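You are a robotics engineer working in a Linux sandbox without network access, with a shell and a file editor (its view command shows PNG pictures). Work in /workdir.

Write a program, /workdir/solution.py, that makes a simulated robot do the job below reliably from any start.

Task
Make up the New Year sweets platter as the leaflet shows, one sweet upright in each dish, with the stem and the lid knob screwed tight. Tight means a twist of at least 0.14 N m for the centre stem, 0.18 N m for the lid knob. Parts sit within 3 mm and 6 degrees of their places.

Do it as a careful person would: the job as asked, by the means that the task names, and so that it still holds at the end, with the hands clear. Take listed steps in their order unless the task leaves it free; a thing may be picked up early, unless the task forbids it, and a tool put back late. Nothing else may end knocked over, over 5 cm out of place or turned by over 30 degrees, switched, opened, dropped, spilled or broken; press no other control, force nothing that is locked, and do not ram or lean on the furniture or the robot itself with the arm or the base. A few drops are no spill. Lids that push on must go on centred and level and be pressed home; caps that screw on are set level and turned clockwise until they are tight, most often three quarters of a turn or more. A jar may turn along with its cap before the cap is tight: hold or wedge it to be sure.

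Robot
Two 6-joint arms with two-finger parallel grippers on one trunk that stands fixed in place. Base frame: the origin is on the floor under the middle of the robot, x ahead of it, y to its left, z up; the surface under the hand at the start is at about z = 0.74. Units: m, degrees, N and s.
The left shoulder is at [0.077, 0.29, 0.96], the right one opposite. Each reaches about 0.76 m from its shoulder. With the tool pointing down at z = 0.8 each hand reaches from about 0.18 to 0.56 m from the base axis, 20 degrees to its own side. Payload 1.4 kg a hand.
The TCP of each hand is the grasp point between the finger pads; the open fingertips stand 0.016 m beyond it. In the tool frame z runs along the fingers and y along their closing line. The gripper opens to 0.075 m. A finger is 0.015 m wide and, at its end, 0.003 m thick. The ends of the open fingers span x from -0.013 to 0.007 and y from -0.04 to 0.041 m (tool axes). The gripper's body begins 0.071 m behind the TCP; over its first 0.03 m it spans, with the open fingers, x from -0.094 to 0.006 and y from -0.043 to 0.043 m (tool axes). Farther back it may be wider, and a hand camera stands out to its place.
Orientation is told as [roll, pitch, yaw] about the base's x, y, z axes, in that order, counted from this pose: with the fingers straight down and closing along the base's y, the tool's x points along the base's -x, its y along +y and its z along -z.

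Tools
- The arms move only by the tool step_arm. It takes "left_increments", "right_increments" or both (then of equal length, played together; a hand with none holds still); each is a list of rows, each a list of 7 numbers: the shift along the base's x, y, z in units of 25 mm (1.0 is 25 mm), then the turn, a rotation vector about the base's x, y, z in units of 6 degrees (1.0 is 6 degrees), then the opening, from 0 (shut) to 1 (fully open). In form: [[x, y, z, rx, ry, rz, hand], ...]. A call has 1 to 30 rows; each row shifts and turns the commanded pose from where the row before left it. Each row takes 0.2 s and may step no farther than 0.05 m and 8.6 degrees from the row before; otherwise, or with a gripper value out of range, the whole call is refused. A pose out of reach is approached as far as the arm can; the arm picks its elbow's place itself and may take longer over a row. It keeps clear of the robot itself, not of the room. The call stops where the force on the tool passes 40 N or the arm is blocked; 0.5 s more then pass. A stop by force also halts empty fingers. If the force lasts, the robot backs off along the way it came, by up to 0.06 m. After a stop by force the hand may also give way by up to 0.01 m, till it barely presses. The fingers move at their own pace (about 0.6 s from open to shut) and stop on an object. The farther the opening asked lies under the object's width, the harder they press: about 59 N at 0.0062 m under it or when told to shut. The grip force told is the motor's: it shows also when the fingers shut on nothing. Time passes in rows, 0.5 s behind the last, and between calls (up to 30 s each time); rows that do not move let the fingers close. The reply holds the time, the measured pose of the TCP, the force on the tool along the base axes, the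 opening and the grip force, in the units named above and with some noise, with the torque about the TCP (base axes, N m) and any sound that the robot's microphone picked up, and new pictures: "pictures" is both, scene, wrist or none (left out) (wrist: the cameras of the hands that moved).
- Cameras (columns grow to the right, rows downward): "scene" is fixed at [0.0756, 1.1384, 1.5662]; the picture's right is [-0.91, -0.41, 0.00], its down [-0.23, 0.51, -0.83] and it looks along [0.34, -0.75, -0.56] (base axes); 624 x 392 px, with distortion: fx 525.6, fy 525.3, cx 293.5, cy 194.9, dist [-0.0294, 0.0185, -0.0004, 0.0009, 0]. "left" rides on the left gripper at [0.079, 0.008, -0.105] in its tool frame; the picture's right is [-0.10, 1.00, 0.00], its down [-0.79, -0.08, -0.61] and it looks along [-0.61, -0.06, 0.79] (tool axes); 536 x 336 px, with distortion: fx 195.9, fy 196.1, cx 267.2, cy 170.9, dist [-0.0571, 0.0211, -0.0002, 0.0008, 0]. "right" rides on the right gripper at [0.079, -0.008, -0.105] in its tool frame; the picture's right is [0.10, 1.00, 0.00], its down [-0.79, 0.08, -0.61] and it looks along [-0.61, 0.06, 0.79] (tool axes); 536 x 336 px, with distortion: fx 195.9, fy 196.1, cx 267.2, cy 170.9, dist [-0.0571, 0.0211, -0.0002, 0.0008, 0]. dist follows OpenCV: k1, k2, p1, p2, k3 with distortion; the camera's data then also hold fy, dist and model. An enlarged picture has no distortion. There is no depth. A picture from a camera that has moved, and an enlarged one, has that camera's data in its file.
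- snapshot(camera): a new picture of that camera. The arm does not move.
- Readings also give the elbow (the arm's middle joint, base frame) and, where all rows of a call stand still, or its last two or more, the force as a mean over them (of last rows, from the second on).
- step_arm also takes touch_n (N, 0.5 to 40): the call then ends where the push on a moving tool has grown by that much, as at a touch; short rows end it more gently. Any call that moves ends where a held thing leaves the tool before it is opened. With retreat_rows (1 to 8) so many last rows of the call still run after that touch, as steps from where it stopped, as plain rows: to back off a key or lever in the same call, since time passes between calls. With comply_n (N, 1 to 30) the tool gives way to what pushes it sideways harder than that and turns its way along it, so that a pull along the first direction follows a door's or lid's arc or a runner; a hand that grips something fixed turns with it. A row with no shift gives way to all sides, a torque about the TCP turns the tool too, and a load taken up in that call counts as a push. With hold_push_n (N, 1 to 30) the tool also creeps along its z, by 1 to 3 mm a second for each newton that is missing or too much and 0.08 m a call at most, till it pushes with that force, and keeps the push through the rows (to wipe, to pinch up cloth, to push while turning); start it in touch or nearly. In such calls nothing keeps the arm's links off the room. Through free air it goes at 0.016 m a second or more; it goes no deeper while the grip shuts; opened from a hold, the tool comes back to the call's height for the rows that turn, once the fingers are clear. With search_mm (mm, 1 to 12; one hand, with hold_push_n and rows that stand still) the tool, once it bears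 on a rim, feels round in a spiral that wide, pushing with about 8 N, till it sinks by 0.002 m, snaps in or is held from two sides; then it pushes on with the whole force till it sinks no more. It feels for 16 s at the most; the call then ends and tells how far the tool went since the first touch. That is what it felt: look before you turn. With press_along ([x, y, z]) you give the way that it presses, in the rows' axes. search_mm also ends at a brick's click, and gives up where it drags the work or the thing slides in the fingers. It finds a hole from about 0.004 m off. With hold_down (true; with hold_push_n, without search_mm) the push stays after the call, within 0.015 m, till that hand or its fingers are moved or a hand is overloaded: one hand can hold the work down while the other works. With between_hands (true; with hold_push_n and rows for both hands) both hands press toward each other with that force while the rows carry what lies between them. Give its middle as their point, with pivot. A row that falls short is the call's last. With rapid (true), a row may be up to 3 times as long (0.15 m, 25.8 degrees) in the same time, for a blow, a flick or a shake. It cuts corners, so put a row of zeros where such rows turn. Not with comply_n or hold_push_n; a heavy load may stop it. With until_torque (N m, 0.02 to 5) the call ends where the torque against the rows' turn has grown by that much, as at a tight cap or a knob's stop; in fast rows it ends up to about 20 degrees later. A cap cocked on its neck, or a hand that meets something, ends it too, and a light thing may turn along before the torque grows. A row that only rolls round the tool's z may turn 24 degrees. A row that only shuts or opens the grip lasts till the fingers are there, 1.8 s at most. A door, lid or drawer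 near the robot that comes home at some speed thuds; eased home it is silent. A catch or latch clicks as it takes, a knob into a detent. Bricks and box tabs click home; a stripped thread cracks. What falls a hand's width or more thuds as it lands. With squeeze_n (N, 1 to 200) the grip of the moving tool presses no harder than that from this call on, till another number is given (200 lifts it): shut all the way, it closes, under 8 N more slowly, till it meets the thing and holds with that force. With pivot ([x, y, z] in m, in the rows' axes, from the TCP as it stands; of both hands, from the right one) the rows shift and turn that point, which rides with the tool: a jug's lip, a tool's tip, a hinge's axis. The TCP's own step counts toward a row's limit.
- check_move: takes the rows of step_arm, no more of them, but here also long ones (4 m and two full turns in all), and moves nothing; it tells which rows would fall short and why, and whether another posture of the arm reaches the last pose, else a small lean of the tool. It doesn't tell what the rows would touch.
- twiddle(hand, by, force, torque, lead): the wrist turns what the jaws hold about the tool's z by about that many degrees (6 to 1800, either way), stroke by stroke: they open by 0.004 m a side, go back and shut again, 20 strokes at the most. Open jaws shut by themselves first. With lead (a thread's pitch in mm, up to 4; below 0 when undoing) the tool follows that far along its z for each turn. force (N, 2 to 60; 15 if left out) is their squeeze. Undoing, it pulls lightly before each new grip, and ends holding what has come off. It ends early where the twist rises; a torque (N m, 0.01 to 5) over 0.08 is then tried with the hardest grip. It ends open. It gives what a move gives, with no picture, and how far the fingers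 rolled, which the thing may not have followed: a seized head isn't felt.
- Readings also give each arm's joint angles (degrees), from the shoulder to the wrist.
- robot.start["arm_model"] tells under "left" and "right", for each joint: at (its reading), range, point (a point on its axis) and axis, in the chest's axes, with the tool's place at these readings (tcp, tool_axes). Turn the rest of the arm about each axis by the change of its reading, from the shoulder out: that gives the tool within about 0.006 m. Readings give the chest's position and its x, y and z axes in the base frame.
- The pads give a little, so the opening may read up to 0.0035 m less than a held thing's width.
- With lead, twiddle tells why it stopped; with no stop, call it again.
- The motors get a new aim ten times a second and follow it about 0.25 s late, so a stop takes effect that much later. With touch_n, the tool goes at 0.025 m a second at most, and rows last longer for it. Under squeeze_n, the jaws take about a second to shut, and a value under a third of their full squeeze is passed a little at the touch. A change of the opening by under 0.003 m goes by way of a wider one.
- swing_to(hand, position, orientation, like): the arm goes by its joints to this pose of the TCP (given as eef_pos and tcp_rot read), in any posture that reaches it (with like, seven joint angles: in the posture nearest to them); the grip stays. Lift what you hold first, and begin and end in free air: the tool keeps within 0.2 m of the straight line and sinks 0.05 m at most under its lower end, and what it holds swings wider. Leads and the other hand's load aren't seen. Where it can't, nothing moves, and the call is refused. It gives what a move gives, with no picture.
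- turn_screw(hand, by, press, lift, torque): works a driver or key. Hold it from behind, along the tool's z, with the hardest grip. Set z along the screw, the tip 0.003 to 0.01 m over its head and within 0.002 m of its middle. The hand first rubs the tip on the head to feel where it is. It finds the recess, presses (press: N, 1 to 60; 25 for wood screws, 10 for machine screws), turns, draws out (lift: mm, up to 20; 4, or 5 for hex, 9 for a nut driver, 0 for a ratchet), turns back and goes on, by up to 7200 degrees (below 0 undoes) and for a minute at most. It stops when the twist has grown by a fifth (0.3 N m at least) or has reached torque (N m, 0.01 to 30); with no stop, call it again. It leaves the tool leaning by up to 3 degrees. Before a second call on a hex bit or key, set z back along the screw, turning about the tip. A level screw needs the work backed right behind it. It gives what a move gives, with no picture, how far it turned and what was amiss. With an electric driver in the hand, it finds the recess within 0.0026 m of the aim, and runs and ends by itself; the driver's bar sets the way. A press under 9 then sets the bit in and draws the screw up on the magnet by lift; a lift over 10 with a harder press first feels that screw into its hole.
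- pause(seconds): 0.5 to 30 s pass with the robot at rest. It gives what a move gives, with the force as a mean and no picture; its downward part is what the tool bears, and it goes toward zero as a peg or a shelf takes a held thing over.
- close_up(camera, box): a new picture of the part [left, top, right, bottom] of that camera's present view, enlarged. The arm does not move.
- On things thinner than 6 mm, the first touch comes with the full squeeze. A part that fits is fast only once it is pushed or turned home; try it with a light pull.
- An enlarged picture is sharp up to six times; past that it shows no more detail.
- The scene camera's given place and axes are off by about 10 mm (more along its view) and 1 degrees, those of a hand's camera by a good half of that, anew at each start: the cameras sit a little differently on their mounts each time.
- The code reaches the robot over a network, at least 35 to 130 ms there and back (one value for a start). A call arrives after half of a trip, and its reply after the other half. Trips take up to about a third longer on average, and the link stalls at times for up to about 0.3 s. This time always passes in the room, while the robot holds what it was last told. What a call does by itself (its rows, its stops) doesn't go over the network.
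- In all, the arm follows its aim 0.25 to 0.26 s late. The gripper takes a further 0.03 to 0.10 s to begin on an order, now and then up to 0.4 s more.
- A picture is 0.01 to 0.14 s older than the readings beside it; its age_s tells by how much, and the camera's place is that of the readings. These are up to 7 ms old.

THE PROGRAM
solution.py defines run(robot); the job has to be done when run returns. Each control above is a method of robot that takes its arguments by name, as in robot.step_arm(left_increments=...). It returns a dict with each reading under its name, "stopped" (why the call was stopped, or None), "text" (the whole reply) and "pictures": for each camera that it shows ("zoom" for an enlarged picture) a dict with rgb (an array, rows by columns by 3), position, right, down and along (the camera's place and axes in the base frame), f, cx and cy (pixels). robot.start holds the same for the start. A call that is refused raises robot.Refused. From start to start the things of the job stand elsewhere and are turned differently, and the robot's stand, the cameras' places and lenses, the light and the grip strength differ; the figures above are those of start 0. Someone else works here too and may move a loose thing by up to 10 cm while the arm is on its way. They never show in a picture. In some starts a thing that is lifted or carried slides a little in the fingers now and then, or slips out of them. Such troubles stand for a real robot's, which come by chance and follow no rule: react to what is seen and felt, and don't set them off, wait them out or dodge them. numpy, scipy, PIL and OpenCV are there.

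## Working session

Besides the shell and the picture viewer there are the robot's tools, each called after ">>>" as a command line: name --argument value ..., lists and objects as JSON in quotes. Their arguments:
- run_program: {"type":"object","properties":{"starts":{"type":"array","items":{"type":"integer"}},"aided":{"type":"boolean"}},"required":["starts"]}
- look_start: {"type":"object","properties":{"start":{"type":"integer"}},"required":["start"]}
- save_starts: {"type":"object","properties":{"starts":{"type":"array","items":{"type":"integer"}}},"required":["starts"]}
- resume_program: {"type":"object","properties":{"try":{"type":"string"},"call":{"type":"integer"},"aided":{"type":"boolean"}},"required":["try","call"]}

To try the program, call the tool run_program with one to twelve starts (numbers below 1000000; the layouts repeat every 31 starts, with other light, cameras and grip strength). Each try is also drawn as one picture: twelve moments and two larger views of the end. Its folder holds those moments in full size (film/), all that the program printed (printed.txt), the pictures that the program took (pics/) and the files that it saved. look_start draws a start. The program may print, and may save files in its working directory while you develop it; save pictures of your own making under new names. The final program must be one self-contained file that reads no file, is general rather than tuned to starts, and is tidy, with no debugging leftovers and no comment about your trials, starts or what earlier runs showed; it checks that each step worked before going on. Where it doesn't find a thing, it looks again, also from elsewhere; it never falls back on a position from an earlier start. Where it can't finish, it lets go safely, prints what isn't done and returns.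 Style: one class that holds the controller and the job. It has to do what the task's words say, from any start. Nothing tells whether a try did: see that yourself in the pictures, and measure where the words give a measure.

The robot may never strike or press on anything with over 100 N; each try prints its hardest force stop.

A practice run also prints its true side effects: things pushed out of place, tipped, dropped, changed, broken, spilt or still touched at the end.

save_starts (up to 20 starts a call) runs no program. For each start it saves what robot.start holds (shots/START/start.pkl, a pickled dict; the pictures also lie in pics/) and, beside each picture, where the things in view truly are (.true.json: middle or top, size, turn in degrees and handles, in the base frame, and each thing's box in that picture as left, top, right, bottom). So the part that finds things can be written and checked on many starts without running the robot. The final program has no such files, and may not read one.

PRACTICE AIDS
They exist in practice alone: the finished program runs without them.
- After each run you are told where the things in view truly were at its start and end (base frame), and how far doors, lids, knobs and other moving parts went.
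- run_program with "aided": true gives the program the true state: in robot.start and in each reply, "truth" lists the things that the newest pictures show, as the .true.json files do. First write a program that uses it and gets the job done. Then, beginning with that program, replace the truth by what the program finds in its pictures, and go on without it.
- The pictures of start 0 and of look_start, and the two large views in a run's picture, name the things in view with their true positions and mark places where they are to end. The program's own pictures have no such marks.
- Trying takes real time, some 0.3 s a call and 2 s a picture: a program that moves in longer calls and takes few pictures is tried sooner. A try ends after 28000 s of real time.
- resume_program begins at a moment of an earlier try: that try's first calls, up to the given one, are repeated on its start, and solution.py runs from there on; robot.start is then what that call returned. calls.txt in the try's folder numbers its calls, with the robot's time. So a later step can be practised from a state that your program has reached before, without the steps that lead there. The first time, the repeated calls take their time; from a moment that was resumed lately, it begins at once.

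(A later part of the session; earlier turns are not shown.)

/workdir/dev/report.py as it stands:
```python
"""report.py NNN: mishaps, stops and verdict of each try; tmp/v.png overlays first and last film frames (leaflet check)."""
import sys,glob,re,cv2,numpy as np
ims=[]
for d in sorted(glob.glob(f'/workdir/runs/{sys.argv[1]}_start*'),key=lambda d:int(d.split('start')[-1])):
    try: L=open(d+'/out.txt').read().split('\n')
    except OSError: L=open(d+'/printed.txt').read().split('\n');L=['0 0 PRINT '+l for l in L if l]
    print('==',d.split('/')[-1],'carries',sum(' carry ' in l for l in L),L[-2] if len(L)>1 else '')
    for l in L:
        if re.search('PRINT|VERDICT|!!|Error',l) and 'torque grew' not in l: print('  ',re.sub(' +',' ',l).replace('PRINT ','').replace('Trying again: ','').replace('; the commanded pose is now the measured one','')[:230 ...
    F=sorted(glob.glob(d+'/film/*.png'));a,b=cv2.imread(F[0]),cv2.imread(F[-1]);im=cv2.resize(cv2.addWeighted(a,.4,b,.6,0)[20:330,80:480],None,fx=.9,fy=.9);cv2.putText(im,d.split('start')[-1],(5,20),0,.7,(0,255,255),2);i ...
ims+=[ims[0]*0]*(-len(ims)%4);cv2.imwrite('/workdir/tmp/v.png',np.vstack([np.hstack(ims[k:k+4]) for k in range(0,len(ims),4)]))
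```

>>> run_program --starts '[62,64,66,68,69,75,76,77,78,79,80,81]' --aided true

```text
start 62: the program ran to its end; ended at 1822 s after 941 calls; force stops 0; side effects: none; picture: runs/024_start62/film.png
truly, at the start (base frame, m): round platter middle [0.552, 0.022, 0.752], turned -90.0 degrees; cream petal dish middle [0.397, 0.224, 0.752], turned -10.0 degrees; jelly cup middle [0.394, 0.09, 0.756], turned -176.0 degrees; green petal dish middle [0.388, 0.342, 0.752], turned 10.0 degrees; chocolate ingot middle [0.438, -0.137, 0.755], turned 2.0 degrees; cream petal dish middle [0.522, 0.235, 0.752], turned 85.0 degrees; jelly cup middle [0.366, -0.064, 0.756], turned -170.0 degrees; green petal dish middle [0.514, 0.495, 0.752], turned -90.0 degrees; chocolate ingot middle [0.366, -0.405, 0.755], turned 99.0 degrees; cream petal dish middle [0.643, 0.217, 0.752], turned 102.0 degrees; jelly cup middle [0.38, -0.201, 0.756], turned 128.0 degrees; green petal dish middle [0.723, 0.384, 0.752], turned 88.0 degrees; chocolate ingot middle [0.399, -0.292, 0.755], turned 160.0 degrees; platter lid middle [0.634, -0.367, 0.766], turned -165.0 degrees; centre stem middle [0.63, -0.159, 0.774], turned -93.0 degrees; lid knob middle [0.394, -0.468, 0.753], turned -107.0 degrees
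truly, at the end (base frame, m): round platter middle [0.437, 0.023, 0.752], turned -89.0 degrees; cream petal dish middle [0.503, 0.024, 0.758], turned -89.0 degrees; jelly cup middle [0.507, 0.025, 0.766], turned 80.0 degrees; green petal dish middle [0.469, 0.081, 0.758], turned -29.0 degrees; chocolate ingot middle [0.365, 0.021, 0.765], turned 91.0 degrees; cream petal dish middle [0.403, -0.036, 0.758], turned 151.0 degrees; jelly cup middle [0.399, 0.084, 0.766], turned -139.0 degrees; green petal dish middle [0.369, 0.022, 0.758], turned 91.0 degrees; chocolate ingot middle [0.475, -0.038, 0.765], turned -150.0 degrees; cream petal dish middle [0.402, 0.079, 0.758], turned 31.0 degrees; jelly cup middle [0.399, -0.039, 0.766], turned 85.0 degrees; green petal dish middle [0.471, -0.035, 0.758], turned -150.0 degrees; chocolate ingot middle [0.47, 0.086, 0.765], turned 154.0 degrees; platter lid middle [0.436, 0.023, 0.782], turned -6.0 degrees; centre stem middle [0.437, 0.023, 0.786], turned -63.0 degrees; lid knob middle [0.437, 0.023, 0.821], turned 23.0 degrees
Trying again: the chocolate ingot doesn't sit in its place.
The platter is made up.

start 64: the program ran to its end; ended at 1849 s after 999 calls; force stops 0; side effects: none; picture: runs/024_start64/film.png
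truly, at the start (base frame, m): round platter middle [0.504, 0.12, 0.752], turned -86.0 degrees; cream petal dish middle [0.346, 0.355, 0.752], turned 99.0 degrees; jelly cup middle [0.305, 0.204, 0.756], turned 103.0 degrees; green petal dish middle [0.347, 0.597, 0.752], turned 79.0 degrees; chocolate ingot middle [0.31, 0.105, 0.755], turned -63.0 degrees; cream petal dish middle [0.5, 0.343, 0.752], turned 94.0 degrees; jelly cup middle [0.398, -0.121, 0.756], turned -20.0 degrees; green petal dish middle [0.506, 0.511, 0.752], turned -89.0 degrees; chocolate ingot middle [0.592, -0.08, 0.755], turned 4.0 degrees; cream petal dish middle [0.605, 0.325, 0.752], turned 90.0 degrees; jelly cup middle [0.335, -0.043, 0.756], turned -4.0 degrees; green petal dish middle [0.673, 0.53, 0.752], turned 175.0 degrees; chocolate ingot middle [0.474, -0.211, 0.755], turned -54.0 degrees; platter lid middle [0.666, -0.258, 0.766], turned -4.0 degrees; centre stem middle [0.345, -0.203, 0.774], turned -84.0 degrees; lid knob middle [0.405, -0.323, 0.753], turned 162.0 degrees
truly, at the end (base frame, m): round platter middle [0.415, 0.05, 0.752], turned -99.0 degrees; cream petal dish middle [0.39, 0.112, 0.758], turned 21.0 degrees; jelly cup middle [0.484, 0.038, 0.766], turned -177.0 degrees; green petal dish middle [0.456, 0.103, 0.758], turned -39.0 degrees; chocolate ingot middle [0.46, 0.106, 0.765], turned -39.0 degrees; cream petal dish middle [0.479, 0.04, 0.758], turned -99.0 degrees; jelly cup middle [0.388, 0.117, 0.766], turned 91.0 degrees; green petal dish middle [0.348, 0.061, 0.758], turned 82.0 degrees; chocolate ingot middle [0.439, -0.018, 0.765], turned 21.0 degrees; cream petal dish middle [0.371, -0.001, 0.758], turned 141.0 degrees; jelly cup middle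 [0.368, -0.006, 0.766], turned -14.0 degrees; green petal dish middle [0.438, -0.012, 0.758], turned -159.0 degrees; chocolate ingot middle [0.344, 0.063, 0.765], turned 82.0 degrees; platter lid middle [0.415, 0.049, 0.782], turned -8.0 degrees; centre stem middle [0.415, 0.05, 0.786], turned -2.0 degrees; lid knob middle [0.415, 0.05, 0.821], turned -56.0 degrees
Trying again: the cream dish is not where it was.
Trying again: stopped in row 10 (right hand): the held thing left the tool; the commanded pose is now the measured one.
Trying again: stopped in row 10 (right hand): the held thing left the tool; the commanded pose is now the measured one.
The platter is made up.

start 66: the program ran to its end; ended at 2027 s after 1083 calls; force stops 0; side effects: none; picture: runs/024_start66/film.png
truly, at the start (base frame, m): round platter middle [0.605, 0.01, 0.752], turned -90.0 degrees; cream petal dish middle [0.453, 0.223, 0.752], turned 10.0 degrees; jelly cup middle [0.415, 0.125, 0.756], turned -67.0 degrees; green petal dish middle [0.462, 0.468, 0.752], turned 101.0 degrees; chocolate ingot middle [0.436, 0.051, 0.755], turned 73.0 degrees; cream petal dish middle [0.572, 0.22, 0.752], turned 92.0 degrees; jelly cup middle [0.44, -0.022, 0.756], turned -81.0 degrees; green petal dish middle [0.591, 0.367, 0.752], turned -103.0 degrees; chocolate ingot middle [0.492, -0.187, 0.755], turned -52.0 degrees; cream petal dish middle [0.695, 0.221, 0.752], turned 93.0 degrees; jelly cup middle [0.492, -0.3, 0.756], turned 98.0 degrees; green petal dish middle [0.735, 0.392, 0.752], turned -41.0 degrees; chocolate ingot middle [0.46, -0.432, 0.755], turned 55.0 degrees; platter lid middle [0.677, -0.364, 0.766], turned -104.0 degrees; centre stem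 middle [0.553, -0.142, 0.774], turned 103.0 degrees; lid knob middle [0.386, -0.227, 0.753], turned -87.0 degrees
truly, at the end (base frame, m): round platter middle [0.471, 0.03, 0.752], turned -95.0 degrees; cream petal dish middle [0.538, 0.023, 0.758], turned -95.0 degrees; jelly cup middle [0.44, 0.097, 0.766], turned 163.0 degrees; green petal dish middle [0.509, 0.085, 0.758], turned -35.0 degrees; chocolate ingot middle [0.501, -0.036, 0.765], turned 26.0 degrees; cream petal dish middle [0.442, 0.09, 0.758], turned 25.0 degrees; jelly cup middle [0.544, 0.023, 0.766], turned 3.0 degrees; green petal dish middle [0.404, 0.037, 0.758], turned 85.0 degrees; chocolate ingot middle [0.51, 0.09, 0.765], turned 148.0 degrees; cream petal dish middle [0.432, -0.025, 0.758], turned 145.0 degrees; jelly cup middle [0.429, -0.028, 0.766], turned 64.0 degrees; green petal dish middle [0.499, -0.03, 0.758], turned -155.0 degrees; chocolate ingot middle [0.4, 0.034, 0.765], turned 83.0 degrees; platter lid middle [0.471, 0.031, 0.782], turned 89.0 degrees; centre stem middle [0.471, 0.03, 0.786], turned 98.0 degrees; lid knob middle [0.471, 0.03, 0.821], turned -67.0 degrees
Trying again: the jelly cup is not between the fingers.
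Trying again: the chocolate ingot doesn't sit in its place.
Trying again: the chocolate ingot doesn't sit in its place.
The platter is made up.

start 68: the program ran to its end; ended at 2001 s after 1079 calls; force stops 0; side effects: none; picture: runs/024_start68/film.png
truly, at the start (base frame, m): round platter middle [0.505, 0.013, 0.752], turned -91.0 degrees; cream petal dish middle [0.331, 0.216, 0.752], turned 144.0 degrees; jelly cup middle [0.324, 0.075, 0.756], turned -106.0 degrees; green petal dish middle [0.363, 0.42, 0.752], turned 82.0 degrees; chocolate ingot middle [0.308, -0.013, 0.755], turned 16.0 degrees; cream petal dish middle [0.512, 0.223, 0.752], turned -12.0 degrees; jelly cup middle [0.31, -0.228, 0.756], turned -55.0 degrees; green petal dish middle [0.474, 0.412, 0.752], turned -91.0 degrees; chocolate ingot middle [0.392, -0.164, 0.755], turned -84.0 degrees; cream petal dish middle [0.736, 0.301, 0.752], turned 86.0 degrees; jelly cup middle [0.303, -0.11, 0.756], turned 45.0 degrees; green petal dish middle [0.633, 0.488, 0.752], turned -79.0 degrees; chocolate ingot middle [0.327, -0.336, 0.755], turned -101.0 degrees; platter lid middle [0.571, -0.41, 0.766], turned -166.0 degrees; centre stem middle [0.492, -0.189, 0.774], turned 17.0 degrees; lid knob middle [0.309, -0.435, 0.753], turned 106.0 degrees
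truly, at the end (base frame, m): round platter middle [0.408, 0.027, 0.752], turned -96.0 degrees; cream petal dish middle [0.38, 0.088, 0.758], turned 24.0 degrees; jelly cup middle [0.479, 0.02, 0.766], turned 154.0 degrees; green petal dish middle [0.449, 0.081, 0.758], turned -36.0 degrees; chocolate ingot middle [0.337, 0.035, 0.765], turned 84.0 degrees; cream petal dish middle [0.475, 0.019, 0.758], turned -97.0 degrees; jelly cup middle [0.366, -0.031, 0.766], turned -91.0 degrees; green petal dish middle [0.342, 0.035, 0.758], turned 84.0 degrees; chocolate ingot middle [0.435, -0.039, 0.765], turned -156.0 degrees; cream petal dish middle [0.368, -0.027, 0.758], turned 144.0 degrees; jelly cup middle [0.379, 0.092, 0.766], turned 160.0 degrees; green petal dish middle [0.435, -0.035, 0.758], turned -156.0 degrees; chocolate ingot middle [0.45, 0.086, 0.765], turned -37.0 degrees; platter lid middle [0.409, 0.027, 0.782], turned -179.0 degrees; centre stem middle [0.408, 0.027, 0.786], turned -20.0 degrees; lid knob middle [0.408, 0.027, 0.821], turned 95.0 degrees
The platter is made up.

start 69: the program ran to its end; ended at 1848 s after 1022 calls; force stops 0; side effects: none; picture: runs/024_start69/film.png
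truly, at the start (base frame, m): round platter middle [0.505, 0.071, 0.752], turned -93.0 degrees; cream petal dish middle [0.353, 0.291, 0.752], turned 88.0 degrees; jelly cup middle [0.308, 0.146, 0.756], turned -117.0 degrees; green petal dish middle [0.361, 0.432, 0.752], turned 105.0 degrees; chocolate ingot middle [0.524, -0.13, 0.755], turned -29.0 degrees; cream petal dish middle [0.485, 0.278, 0.752], turned 93.0 degrees; jelly cup middle [0.326, -0.012, 0.756], turned -63.0 degrees; green petal dish middle [0.493, 0.431, 0.752], turned -82.0 degrees; chocolate ingot middle [0.3, 0.059, 0.755], turned 22.0 degrees; cream petal dish middle [0.592, 0.266, 0.752], turned 92.0 degrees; jelly cup middle [0.336, -0.167, 0.756], turned -37.0 degrees; green petal dish middle [0.705, 0.5, 0.752], turned -167.0 degrees; chocolate ingot middle [0.336, -0.276, 0.755], turned -122.0 degrees; platter lid middle [0.511, -0.338, 0.766], turned 93.0 degrees; centre stem middle [0.604, -0.128, 0.774], turned -121.0 degrees; lid knob middle [0.417, -0.088, 0.753], turned -160.0 degrees
truly, at the end (base frame, m): round platter middle [0.415, 0.041, 0.752], turned -93.0 degrees; cream petal dish middle [0.482, 0.037, 0.758], turned -93.0 degrees; jelly cup middle [0.487, 0.036, 0.766], turned -166.0 degrees; green petal dish middle [0.451, 0.097, 0.758], turned -33.0 degrees; chocolate ingot middle [0.344, 0.045, 0.765], turned 87.0 degrees; cream petal dish middle [0.377, -0.015, 0.758], turned 147.0 degrees; jelly cup middle [0.374, -0.018, 0.766], turned -67.0 degrees; green petal dish middle [0.348, 0.045, 0.758], turned 87.0 degrees; chocolate ingot middle [0.454, 0.101, 0.765], turned -33.0 degrees; cream petal dish middle [0.384, 0.1, 0.758], turned 26.0 degrees;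 jelly cup middle [0.383, 0.105, 0.766], turned -56.0 degrees; green petal dish middle [0.444, -0.02, 0.758], turned -154.0 degrees; chocolate ingot middle [0.447, -0.025, 0.765], turned -155.0 degrees; platter lid middle [0.416, 0.039, 0.782], turned -146.0 degrees; centre stem middle [0.415, 0.041, 0.786], turned -33.0 degrees; lid knob middle [0.415, 0.041, 0.821], turned 145.0 degrees
The platter is made up.

start 75: the program ran to its end; ended at 2082 s after 1157 calls; force stops 0; side effects: none; picture: runs/024_start75/film.png
truly, at the start (base frame, m): round platter middle [0.505, 0.11, 0.752], turned -90.0 degrees; cream petal dish middle [0.303, 0.364, 0.752], turned -29.0 degrees; jelly cup middle [0.336, 0.251, 0.756], turned 30.0 degrees; green petal dish middle [0.346, 0.545, 0.752], turned -151.0 degrees; chocolate ingot middle [0.333, 0.169, 0.755], turned -33.0 degrees; cream petal dish middle [0.504, 0.326, 0.752], turned -123.0 degrees; jelly cup middle [0.321, 0.003, 0.756], turned -93.0 degrees; green petal dish middle [0.474, 0.493, 0.752], turned -95.0 degrees; chocolate ingot middle [0.361, -0.185, 0.755], turned 93.0 degrees; cream petal dish middle [0.765, 0.398, 0.752], turned 90.0 degrees; jelly cup middle [0.463, -0.07, 0.756], turned -16.0 degrees; green petal dish middle [0.639, 0.457, 0.752], turned -77.0 degrees; chocolate ingot middle [0.353, -0.289, 0.755], turned -69.0 degrees; platter lid middle [0.544, -0.255, 0.766], turned 0.0 degrees; centre stem middle [0.601, -0.049, 0.774], turned -168.0 degrees; lid knob middle [0.368, -0.067, 0.753], turned -73.0 degrees
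truly, at the end (base frame, m): round platter middle [0.418, 0.04, 0.752], turned -94.0 degrees; cream petal dish middle [0.387, 0.099, 0.758], turned 26.0 degrees; jelly cup middle [0.49, 0.034, 0.766], turned -49.0 degrees; green petal dish middle [0.35, 0.046, 0.758], turned 86.0 degrees; chocolate ingot middle [0.458, 0.1, 0.765], turned -33.0 degrees; cream petal dish middle [0.483, 0.035, 0.758], turned -94.0 degrees; jelly cup middle [0.386, 0.104, 0.766], turned -66.0 degrees; green petal dish middle [0.455, 0.095, 0.758], turned -34.0 degrees; chocolate ingot middle [0.447, -0.026, 0.765], turned 27.0 degrees; cream petal dish middle [0.379, -0.015, 0.758], turned 146.0 degrees; jelly cup middle [0.375, -0.02, 0.766], turned -8.0 degrees; green petal dish middle [0.446, -0.021, 0.758], turned -154.0 degrees; chocolate ingot middle [0.345, 0.045, 0.765], turned 87.0 degrees; platter lid middle [0.419, 0.04, 0.782], turned 103.0 degrees; centre stem middle [0.418, 0.04, 0.786], turned -20.0 degrees; lid knob middle [0.418, 0.04, 0.821], turned 165.0 degrees
The platter is made up.

start 76: the program ran to its end; ended at 2156 s after 1143 calls; force stops 0; side effects: none; picture: runs/024_start76/film.png
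truly, at the start (base frame, m): round platter middle [0.555, -0.04, 0.752], turned -90.0 degrees; cream petal dish middle [0.412, 0.163, 0.752], turned 74.0 degrees; jelly cup middle [0.351, 0.051, 0.756], turned 10.0 degrees; green petal dish middle [0.414, 0.387, 0.752], turned -21.0 degrees; chocolate ingot middle [0.364, -0.043, 0.755], turned 19.0 degrees; cream petal dish middle [0.59, 0.166, 0.752], turned 87.0 degrees; jelly cup middle [0.345, -0.277, 0.756], turned 6.0 degrees; green petal dish middle [0.557, 0.383, 0.752], turned -179.0 degrees; chocolate ingot middle [0.447, -0.203, 0.755], turned 131.0 degrees; cream petal dish middle [0.781, 0.251, 0.752], turned 72.0 degrees; jelly cup middle [0.528, -0.203, 0.756], turned -71.0 degrees; green petal dish middle [0.739, 0.433, 0.752], turned 79.0 degrees; chocolate ingot middle [0.404, -0.55, 0.755], turned 99.0 degrees; platter lid middle [0.547, -0.373, 0.766], turned -90.0 degrees; centre stem middle [0.703, -0.316, 0.774], turned -55.0 degrees; lid knob middle [0.361, -0.386, 0.753], turned 64.0 degrees
truly, at the end (base frame, m): round platter middle [0.42, -0.01, 0.752], turned -94.0 degrees; cream petal dish middle [0.39, 0.05, 0.758], turned 26.0 degrees; jelly cup middle [0.388, 0.053, 0.766], turned 21.0 degrees; green petal dish middle [0.456, 0.045, 0.758], turned -34.0 degrees; chocolate ingot middle [0.459, 0.05, 0.765], turned 148.0 degrees; cream petal dish middle [0.382, -0.065, 0.758], turned 146.0 degrees; jelly cup middle [0.378, -0.069, 0.766], turned -31.0 degrees; green petal dish middle [0.353, -0.004, 0.758], turned 86.0 degrees; chocolate ingot middle [0.451, -0.075, 0.765], turned -156.0 degrees; cream petal dish middle [0.485, -0.015, 0.758], turned -94.0 degrees; jelly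 cup middle [0.49, -0.016, 0.766], turned 4.0 degrees; green petal dish middle [0.448, -0.071, 0.758], turned -154.0 degrees; chocolate ingot middle [0.349, -0.006, 0.765], turned -94.0 degrees; platter lid middle [0.42, -0.011, 0.782], turned -152.0 degrees; centre stem middle [0.42, -0.01, 0.786], turned -8.0 degrees; lid knob middle [0.42, -0.01, 0.821], turned 156.0 degrees
Trying again: the jelly cup doesn't sit in its place.
The platter is made up.

start 77: the program ran to its end; ended at 1874 s after 1004 calls; force stops 0; side effects: none; picture: runs/024_start77/film.png
truly, at the start (base frame, m): round platter middle [0.562, 0.118, 0.752], turned -90.0 degrees; cream petal dish middle [0.394, 0.399, 0.752], turned 57.0 degrees; jelly cup middle [0.425, 0.291, 0.756], turned -103.0 degrees; green petal dish middle [0.412, 0.589, 0.752], turned -138.0 degrees; chocolate ingot middle [0.367, 0.07, 0.755], turned -158.0 degrees; cream petal dish middle [0.541, 0.322, 0.752], turned 118.0 degrees; jelly cup middle [0.4, 0.209, 0.756], turned 92.0 degrees; green petal dish middle [0.554, 0.525, 0.752], turned 86.0 degrees; chocolate ingot middle [0.575, -0.093, 0.755], turned 157.0 degrees; cream petal dish middle [0.711, 0.382, 0.752], turned 3.0 degrees; jelly cup middle [0.403, -0.068, 0.756], turned -67.0 degrees; green petal dish middle [0.745, 0.512, 0.752], turned 93.0 degrees; chocolate ingot middle [0.388, -0.291, 0.755], turned 120.0 degrees; platter lid middle [0.615, -0.327, 0.766], turned -147.0 degrees; centre stem middle [0.502, -0.099, 0.774], turned 58.0 degrees; lid knob middle [0.397, -0.362, 0.753], turned 5.0 degrees
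truly, at the end (base frame, m): round platter middle [0.449, 0.04, 0.752], turned -93.0 degrees; cream petal dish middle [0.515, 0.037, 0.758], turned -92.0 degrees; jelly cup middle [0.416, 0.101, 0.766], turned -76.0 degrees; green petal dish middle [0.383, 0.044, 0.758], turned 87.0 degrees; chocolate ingot middle [0.484, -0.024, 0.765], turned -155.0 degrees; cream petal dish middle [0.418, 0.098, 0.758], turned 27.0 degrees; jelly cup middle [0.522, 0.036, 0.766], turned 26.0 degrees; green petal dish middle [0.485, 0.096, 0.758], turned -33.0 degrees; chocolate ingot middle [0.488, 0.1, 0.765], turned -33.0 degrees; cream petal dish middle [0.413, -0.016, 0.758], turned 147.0 degrees; jelly cup middle [0.41, -0.021, 0.766], turned -71.0 degrees; green petal dish middle [0.479, -0.021, 0.758], turned -153.0 degrees; chocolate ingot middle [0.379, 0.043, 0.765], turned -92.0 degrees; platter lid middle [0.449, 0.041, 0.782], turned -157.0 degrees; centre stem middle [0.449, 0.04, 0.786], turned -37.0 degrees; lid knob middle [0.449, 0.04, 0.821], turned 94.0 degrees
Trying again: the jelly cup is not where it was.
The platter is made up.

start 78: the program ran to its end; ended at 2168 s after 1192 calls; force stops 0; side effects: none; picture: runs/024_start78/film.png
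truly, at the start (base frame, m): round platter middle [0.455, 0.16, 0.752], turned -90.0 degrees; cream petal dish middle [0.332, 0.374, 0.752], turned 97.0 degrees; jelly cup middle [0.265, 0.265, 0.756], turned -102.0 degrees; green petal dish middle [0.294, 0.525, 0.752], turned -31.0 degrees; chocolate ingot middle [0.287, 0.181, 0.755], turned 9.0 degrees; cream petal dish middle [0.454, 0.359, 0.752], turned 88.0 degrees; jelly cup middle [0.297, 0.069, 0.756], turned -92.0 degrees; green petal dish middle [0.44, 0.563, 0.752], turned -95.0 degrees; chocolate ingot middle [0.518, -0.103, 0.755], turned -38.0 degrees; cream petal dish middle [0.555, 0.375, 0.752], turned 90.0 degrees; jelly cup middle [0.311, -0.019, 0.756], turned 145.0 degrees; green petal dish middle [0.673, 0.495, 0.752], turned 113.0 degrees; chocolate ingot middle [0.381, -0.106, 0.755], turned -113.0 degrees; platter lid middle [0.493, -0.27, 0.766], turned 178.0 degrees; centre stem middle [0.473, -0.038, 0.774], turned 123.0 degrees; lid knob middle [0.237, -0.236, 0.753], turned -115.0 degrees
truly, at the end (base frame, m): round platter middle [0.399, 0.044, 0.752], turned -93.0 degrees; cream petal dish middle [0.361, -0.012, 0.758], turned 147.0 degrees; jelly cup middle [0.36, -0.015, 0.766], turned -169.0 degrees; green petal dish middle [0.435, 0.099, 0.758], turned -34.0 degrees; chocolate ingot middle [0.438, 0.103, 0.765], turned -32.0 degrees; cream petal dish middle [0.466, 0.041, 0.758], turned -93.0 degrees; jelly cup middle [0.47, 0.04, 0.766], turned -81.0 degrees; green petal dish middle [0.332, 0.048, 0.758], turned 87.0 degrees; chocolate ingot middle [0.43, -0.021, 0.765], turned 27.0 degrees; cream petal dish middle [0.367, 0.103, 0.758], turned 27.0 degrees; jelly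 cup middle [0.367, 0.108, 0.766], turned 171.0 degrees; green petal dish middle [0.428, -0.016, 0.758], turned -153.0 degrees; chocolate ingot middle [0.327, 0.048, 0.765], turned -94.0 degrees; platter lid middle [0.399, 0.044, 0.782], turned 146.0 degrees; centre stem middle [0.399, 0.044, 0.786], turned -146.0 degrees; lid knob middle [0.399, 0.044, 0.821], turned -109.0 degrees
Trying again: the lid knob doesn't go in.
The platter is made up.

start 79: the program ran to its end; ended at 2356 s after 1327 calls; force stops 0; side effects: none; picture: runs/024_start79/film.png
truly, at the start (base frame, m): round platter middle [0.539, 0.094, 0.752], turned -96.0 degrees; cream petal dish middle [0.402, 0.3, 0.752], turned 177.0 degrees; jelly cup middle [0.532, 0.453, 0.756], turned 28.0 degrees; green petal dish middle [0.418, 0.43, 0.752], turned -119.0 degrees; chocolate ingot middle [0.359, 0.065, 0.755], turned -44.0 degrees; cream petal dish middle [0.55, 0.321, 0.752], turned 96.0 degrees; jelly cup middle [0.353, -0.014, 0.756], turned 60.0 degrees; green petal dish middle [0.517, 0.573, 0.752], turned 155.0 degrees; chocolate ingot middle [0.52, -0.082, 0.755], turned -17.0 degrees; cream petal dish middle [0.655, 0.325, 0.752], turned 90.0 degrees; jelly cup middle [0.605, -0.083, 0.756], turned -127.0 degrees; green petal dish middle [0.735, 0.542, 0.752], turned -136.0 degrees; chocolate ingot middle [0.388, -0.204, 0.755], turned -156.0 degrees; platter lid middle [0.583, -0.339, 0.766], turned 3.0 degrees; centre stem middle [0.676, -0.144, 0.774], turned 52.0 degrees; lid knob middle [0.418, -0.366, 0.753], turned -41.0 degrees
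truly, at the end (base frame, m): round platter middle [0.432, 0.049, 0.752], turned -103.0 degrees; cream petal dish middle [0.496, 0.033, 0.758], turned -103.0 degrees; jelly cup middle [0.503, 0.031, 0.766], turned 48.0 degrees; green petal dish middle [0.366, 0.065, 0.758], turned 77.0 degrees; chocolate ingot middle [0.481, 0.101, 0.765], turned -42.0 degrees; cream petal dish middle [0.411, 0.113, 0.758], turned 16.0 degrees; jelly cup middle [0.411, 0.116, 0.766], turned 160.0 degrees; green petal dish middle [0.477, 0.098, 0.758], turned -44.0 degrees; chocolate ingot middle [0.453, -0.02, 0.765], turned 17.0 degrees; cream petal dish middle [0.386, 0.001, 0.758], turned 137.0 degrees; jelly cup middle [0.382, -0.004, 0.766], turned 90.0 degrees; green petal dish middle [0.45, -0.015, 0.758], turned -163.0 degrees; chocolate ingot middle [0.361, 0.064, 0.765], turned -102.0 degrees; platter lid middle [0.431, 0.05, 0.782], turned -17.0 degrees; centre stem middle [0.432, 0.049, 0.786], turned -52.0 degrees; lid knob middle [0.432, 0.049, 0.821], turned 115.0 degrees
Trying again: the jelly cup is not where it was.
Trying again: stopped in row 9 (right hand): the held thing left the tool; the commanded pose is now the measured one.
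Trying again: the lid knob doesn't go in.
The platter is made up.

start 80: the program ran to its end; ended at 2104 s after 1154 calls; force stops 0; side effects: none; picture: runs/024_start80/film.png
truly, at the start (base frame, m): round platter middle [0.605, 0.02, 0.752], turned -93.0 degrees; cream petal dish middle [0.444, 0.256, 0.752], turned -154.0 degrees; jelly cup middle [0.423, 0.08, 0.756], turned 167.0 degrees; green petal dish middle [0.448, 0.42, 0.752], turned -161.0 degrees; chocolate ingot middle [0.404, -0.038, 0.755], turned 87.0 degrees; cream petal dish middle [0.572, 0.214, 0.752], turned 93.0 degrees; jelly cup middle [0.525, -0.17, 0.756], turned 94.0 degrees; green petal dish middle [0.575, 0.389, 0.752], turned -97.0 degrees; chocolate ingot middle [0.414, -0.13, 0.755], turned -149.0 degrees; cream petal dish middle [0.697, 0.228, 0.752], turned 97.0 degrees; jelly cup middle [0.368, -0.233, 0.756], turned -107.0 degrees; green petal dish middle [0.703, 0.379, 0.752], turned -178.0 degrees; chocolate ingot middle [0.411, -0.307, 0.755], turned -158.0 degrees; platter lid middle [0.604, -0.351, 0.766], turned -78.0 degrees; centre stem middle [0.624, -0.146, 0.774], turned -150.0 degrees; lid knob middle [0.428, -0.431, 0.753], turned -138.0 degrees
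truly, at the end (base frame, m): round platter middle [0.459, 0.026, 0.752], turned -93.0 degrees; cream petal dish middle [0.526, 0.023, 0.758], turned -93.0 degrees; jelly cup middle [0.53, 0.024, 0.766], turned -151.0 degrees; green petal dish middle [0.392, 0.03, 0.758], turned 88.0 degrees; chocolate ingot middle [0.497, 0.087, 0.765], turned 149.0 degrees; cream petal dish middle [0.429, 0.085, 0.758], turned 27.0 degrees; jelly cup middle [0.426, 0.09, 0.766], turned 90.0 degrees; green petal dish middle [0.495, 0.083, 0.758], turned -33.0 degrees; chocolate ingot middle [0.389, 0.031, 0.765], turned -92.0 degrees; cream petal dish middle [0.423, -0.03, 0.758], turned 147.0 degrees; jelly cup middle [0.421, -0.036, 0.766], turned -141.0 degrees; green petal dish middle [0.489, -0.033, 0.758], turned -153.0 degrees; chocolate ingot middle [0.493, -0.038, 0.765], turned -155.0 degrees; platter lid middle [0.46, 0.026, 0.782], turned -110.0 degrees; centre stem middle [0.459, 0.026, 0.786], turned -120.0 degrees; lid knob middle [0.459, 0.026, 0.821], turned -40.0 degrees
Trying again: the chocolate ingot doesn't sit in its place.
Trying again: the chocolate ingot is not where it was.
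The platter is made up.

start 81: the program ran to its end; ended at 1866 s after 1019 calls; force stops 0; side effects: none; picture: runs/024_start81/film.png
truly, at the start (base frame, m): round platter middle [0.539, 0.014, 0.752], turned -90.0 degrees; cream petal dish middle [0.396, 0.245, 0.752], turned 110.0 degrees; jelly cup middle [0.369, -0.003, 0.756], turned 53.0 degrees; green petal dish middle [0.402, 0.42, 0.752], turned -94.0 degrees; chocolate ingot middle [0.484, -0.154, 0.755], turned -64.0 degrees; cream petal dish middle [0.524, 0.229, 0.752], turned 87.0 degrees; jelly cup middle [0.621, -0.19, 0.756], turned -78.0 degrees; green petal dish middle [0.526, 0.365, 0.752], turned -90.0 degrees; chocolate ingot middle [0.387, -0.19, 0.755], turned -100.0 degrees; cream petal dish middle [0.66, 0.306, 0.752], turned -62.0 degrees; jelly cup middle [0.477, -0.351, 0.756], turned 109.0 degrees; green petal dish middle [0.693, 0.483, 0.752], turned -78.0 degrees; chocolate ingot middle [0.361, -0.356, 0.755], turned 121.0 degrees; platter lid middle [0.707, -0.407, 0.766], turned 140.0 degrees; centre stem middle [0.452, -0.284, 0.774], turned 53.0 degrees; lid knob middle [0.389, -0.496, 0.753], turned -55.0 degrees
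truly, at the end (base frame, m): round platter middle [0.442, 0.03, 0.752], turned -97.0 degrees; cream petal dish middle [0.4, -0.023, 0.758], turned 143.0 degrees; jelly cup middle [0.512, 0.02, 0.766], turned -15.0 degrees; green petal dish middle [0.482, 0.083, 0.758], turned -36.0 degrees; chocolate ingot middle [0.483, 0.088, 0.765], turned -38.0 degrees; cream petal dish middle [0.415, 0.091, 0.758], turned 23.0 degrees; jelly cup middle [0.397, -0.027, 0.766], turned -60.0 degrees; green petal dish middle [0.376, 0.039, 0.758], turned 83.0 degrees; chocolate ingot middle [0.469, -0.037, 0.765], turned -159.0 degrees; cream petal dish middle [0.508, 0.021, 0.758], turned -98.0 degrees; jelly cup middle [0.413, 0.095, 0.766], turned 142.0 degrees; green petal dish middle [0.467, -0.032, 0.758], turned -156.0 degrees; chocolate ingot middle [0.371, 0.036, 0.765], turned -98.0 degrees; platter lid middle [0.441, 0.029, 0.782], turned -56.0 degrees; centre stem middle [0.442, 0.03, 0.786], turned 152.0 degrees; lid knob middle [0.442, 0.03, 0.821], turned -67.0 degrees
The platter is made up.
```

```bash
cd /workdir; python3 dev/report.py 024
```

```text
== 024_start62 carries 21  941 1821.4  end; cpu 117
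    641 1241.3 the chocolate ingot doesn't sit in its place.
    940 1821.4 The platter is made up.
    941 1821.4 VERDICT 1 bad: st 0.0, li 1.0, kn 0.0, cr 0.5, je 2.1, gr 0.3, in 1.9, cr 1.3, je 1.2, gr 1.5, in 0.7, cr 1.9, je 3.2 BAD z0 y0 t0, gr 1.0, in 1.2
== 024_start64 carries 23  999 1849.1  end; cpu 124
    316 615.2 the cream dish is not where it was.
    762 1411.6 !! stop: stopped in row 10 (right hand): the held thing left the tool
    763 1412.3 stopped in row 10 (right hand): the held thing left the tool.
    789 1453.8 !! stop: stopped in row 10 (right hand): the held thing left the tool
    790 1454.6 stopped in row 10 (right hand): the held thing left the tool.
    998 1849.1 The platter is made up.
    999 1849.1 VERDICT 0 bad: st 0.0, li 1.0, kn 0.0, cr 1.7, je 2.2, gr 1.6, in 0.3, cr 1.2, je 1.2, gr 1.4, in 1.7, cr 2.3, je 1.7, gr 0.8, in 2.0
== 024_start66 carries 25 1083 2027.2  end; cpu 145
    64 133.2 the jelly cup is not between the fingers.
    729 1369.4 the chocolate ingot doesn't sit in its place.
    751 1416.3 the chocolate ingot doesn't sit in its place.
   1082 2027.2 The platter is made up.
   1083 2027.2 VERDICT 0 bad: st 0.0, li 1.0, kn 0.0, cr 1.4, je 1.5, gr 0.5, in 2.5, cr 0.9, je 1.8, gr 1.4, in 2.4, cr 1.0, je 1.2, gr 0.3, in 0.9
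== 024_start68 carries 20 1079 2001.0  end; cpu 126
   1078 2001.0 The platter is made up.
   1079 2001.0 VERDICT 0 bad: st 0.0, li 1.0, kn 0.0, cr 1.4, je 0.8, gr 1.9, in 0.8, cr 1.0, je 0.8, gr 1.1, in 0.8, cr 0.9, je 0.4, gr 1.3, in 2.3
== 024_start69 carries 19 1022 1848.2  end; cpu 119
   1021 1848.2 The platter is made up.
   1022 1848.2 VERDICT 0 bad: st 0.0, li 2.2, kn 0.0, cr 0.8, je 1.2, gr 0.3, in 0.4, cr 0.8, je 0.7, gr 0.8, in 0.9, cr 1.8, je 2.3, gr 2.1, in 2.0
== 024_start75 carries 21 1157 2082.1  end; cpu 144
   1156 2082.1 The platter is made up.
   1157 2082.1 VERDICT 0 bad: st 0.0, li 1.0, kn 0.0, cr 1.4, je 1.0, gr 0.2, in 0.4, cr 2.0, je 0.8, gr 2.1, in 1.2, cr 1.8, je 2.8, gr 1.7, in 2.9
== 024_start76 carries 23 1143 2156.0  end; cpu 141
    626 1212.3 the jelly cup doesn't sit in its place.
   1142 2156.0 The platter is made up.
   1143 2156.0 VERDICT 0 bad: st 0.0, li 1.0, kn 0.0, cr 1.4, je 2.1, gr 1.2, in 1.3, cr 0.9, je 1.8, gr 1.5, in 1.3, cr 0.8, je 1.9, gr 1.7, in 0.6
== 024_start77 carries 21 1004 1873.9  end; cpu 129
    598 1132.4 the jelly cup is not where it was.
   1003 1873.9 The platter is made up.
   1004 1873.9 VERDICT 1 bad: st 0.0, li 1.0, kn 0.0, cr 0.6, je 1.1, gr 0.3, in 0.4, cr 1.5, je 3.2 BAD z0 y0 t0, gr 0.7, in 2.1, cr 0.3, je 0.7, gr 1.8, in 2.3
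== 024_start78 carries 21 1192 2168.3  end; cpu 128
    982 1755.5 the lid knob doesn't go in.
   1191 2168.3 The platter is made up.
   1192 2168.3 VERDICT 0 bad: st 0.0, li 0.0, kn 0.0, cr 0.8, je 0.9, gr 0.8, in 1.4, cr 1.8, je 0.7, gr 0.8, in 0.3, cr 1.8, je 1.4, gr 1.4, in 1.9
== 024_start79 carries 24 1327 2355.6  end; cpu 183
    59 118.9 the jelly cup is not where it was.
    674 1266.0 !! stop: stopped in row 9 (right hand): the held thing left the tool
    675 1266.8 stopped in row 9 (right hand): the held thing left the tool.
   1133 1971.3 the lid knob doesn't go in.
   1326 2355.6 The platter is made up.
   1327 2355.6 VERDICT 0 bad: st 0.0, li 1.4, kn 0.0, cr 1.3, je 2.0, gr 0.5, in 0.7, cr 1.6, je 1.9, gr 1.6, in 1.5, cr 0.9, je 1.0, gr 1.5, in 0.2
== 024_start80 carries 24 1154 2103.4  end; cpu 150
    734 1341.1 the chocolate ingot doesn't sit in its place.
    784 1432.5 the chocolate ingot is not where it was.
   1153 2103.4 The platter is made up.
   1154 2103.4 VERDICT 0 bad: st 0.0, li 1.0, kn 0.0, cr 0.8, je 2.0, gr 1.2, in 1.4, cr 0.3, je 0.3, gr 0.8, in 2.3, cr 0.3, je 2.0, gr 0.3, in 1.3
== 024_start81 carries 21 1019 1866.2  end; cpu 130
   1018 1866.2 The platter is made up.
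   1019 1866.2 VERDICT 0 bad: st 0.0, li 1.4, kn 0.0, cr 0.9, je 1.9, gr 0.1, in 2.4, cr 1.0, je 1.5, gr 0.9, in 2.8, cr 2.0, je 1.7, gr 1.3, in 1.3
```

View /workdir/tmp/v.png

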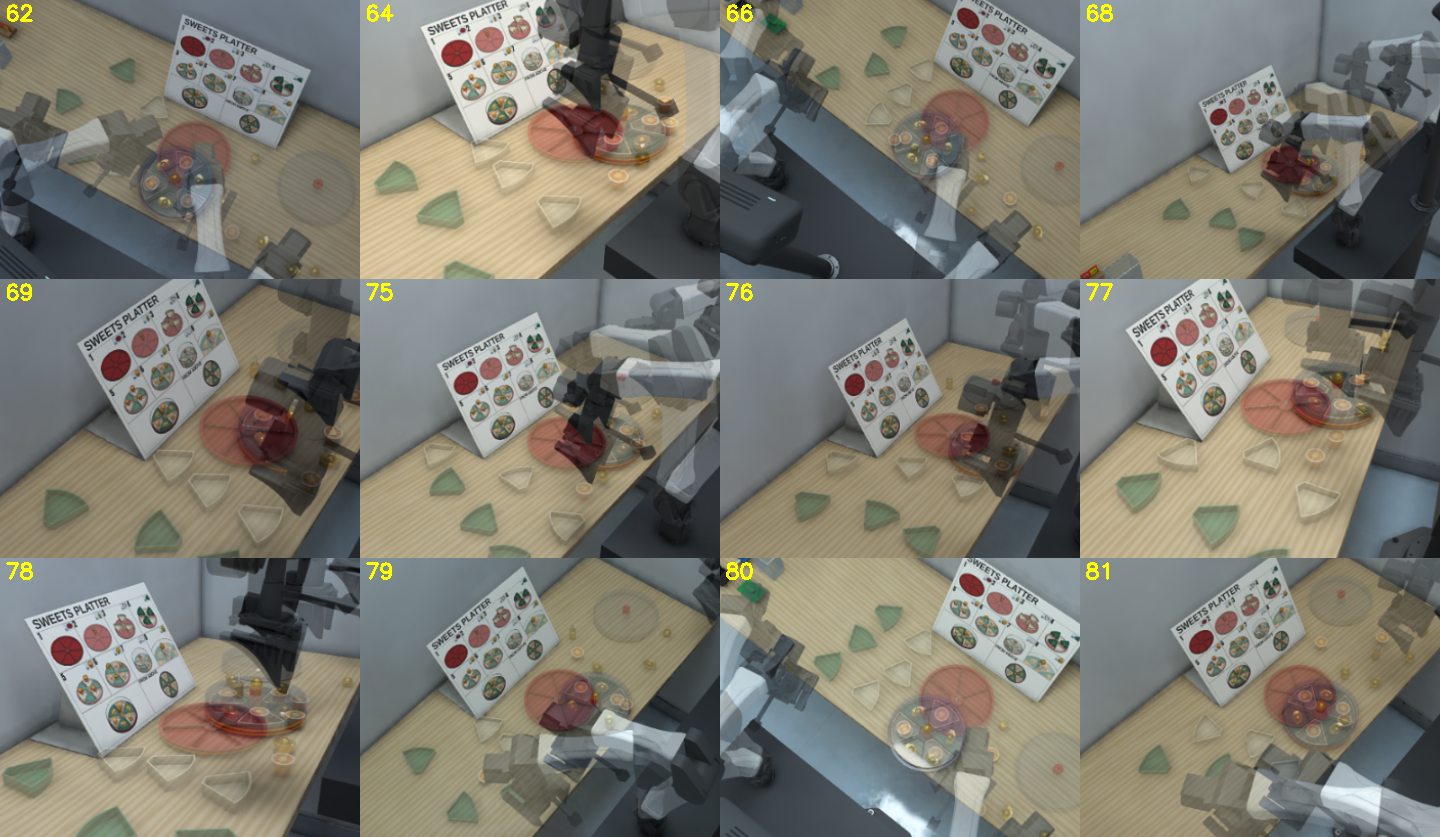

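```bash
cd /workdir; ls; wc -l src/*.py solution.py
```

```text
dev
old
pics
runs
shots
solution.py
src
start0
tmp
   269 src/a_geometry.py
   203 src/b_shapes.py
   271 src/c_vision.py
   116 src/d_plan.py
   980 src/e_job.py
  1977 solution.py
  3816 total
```

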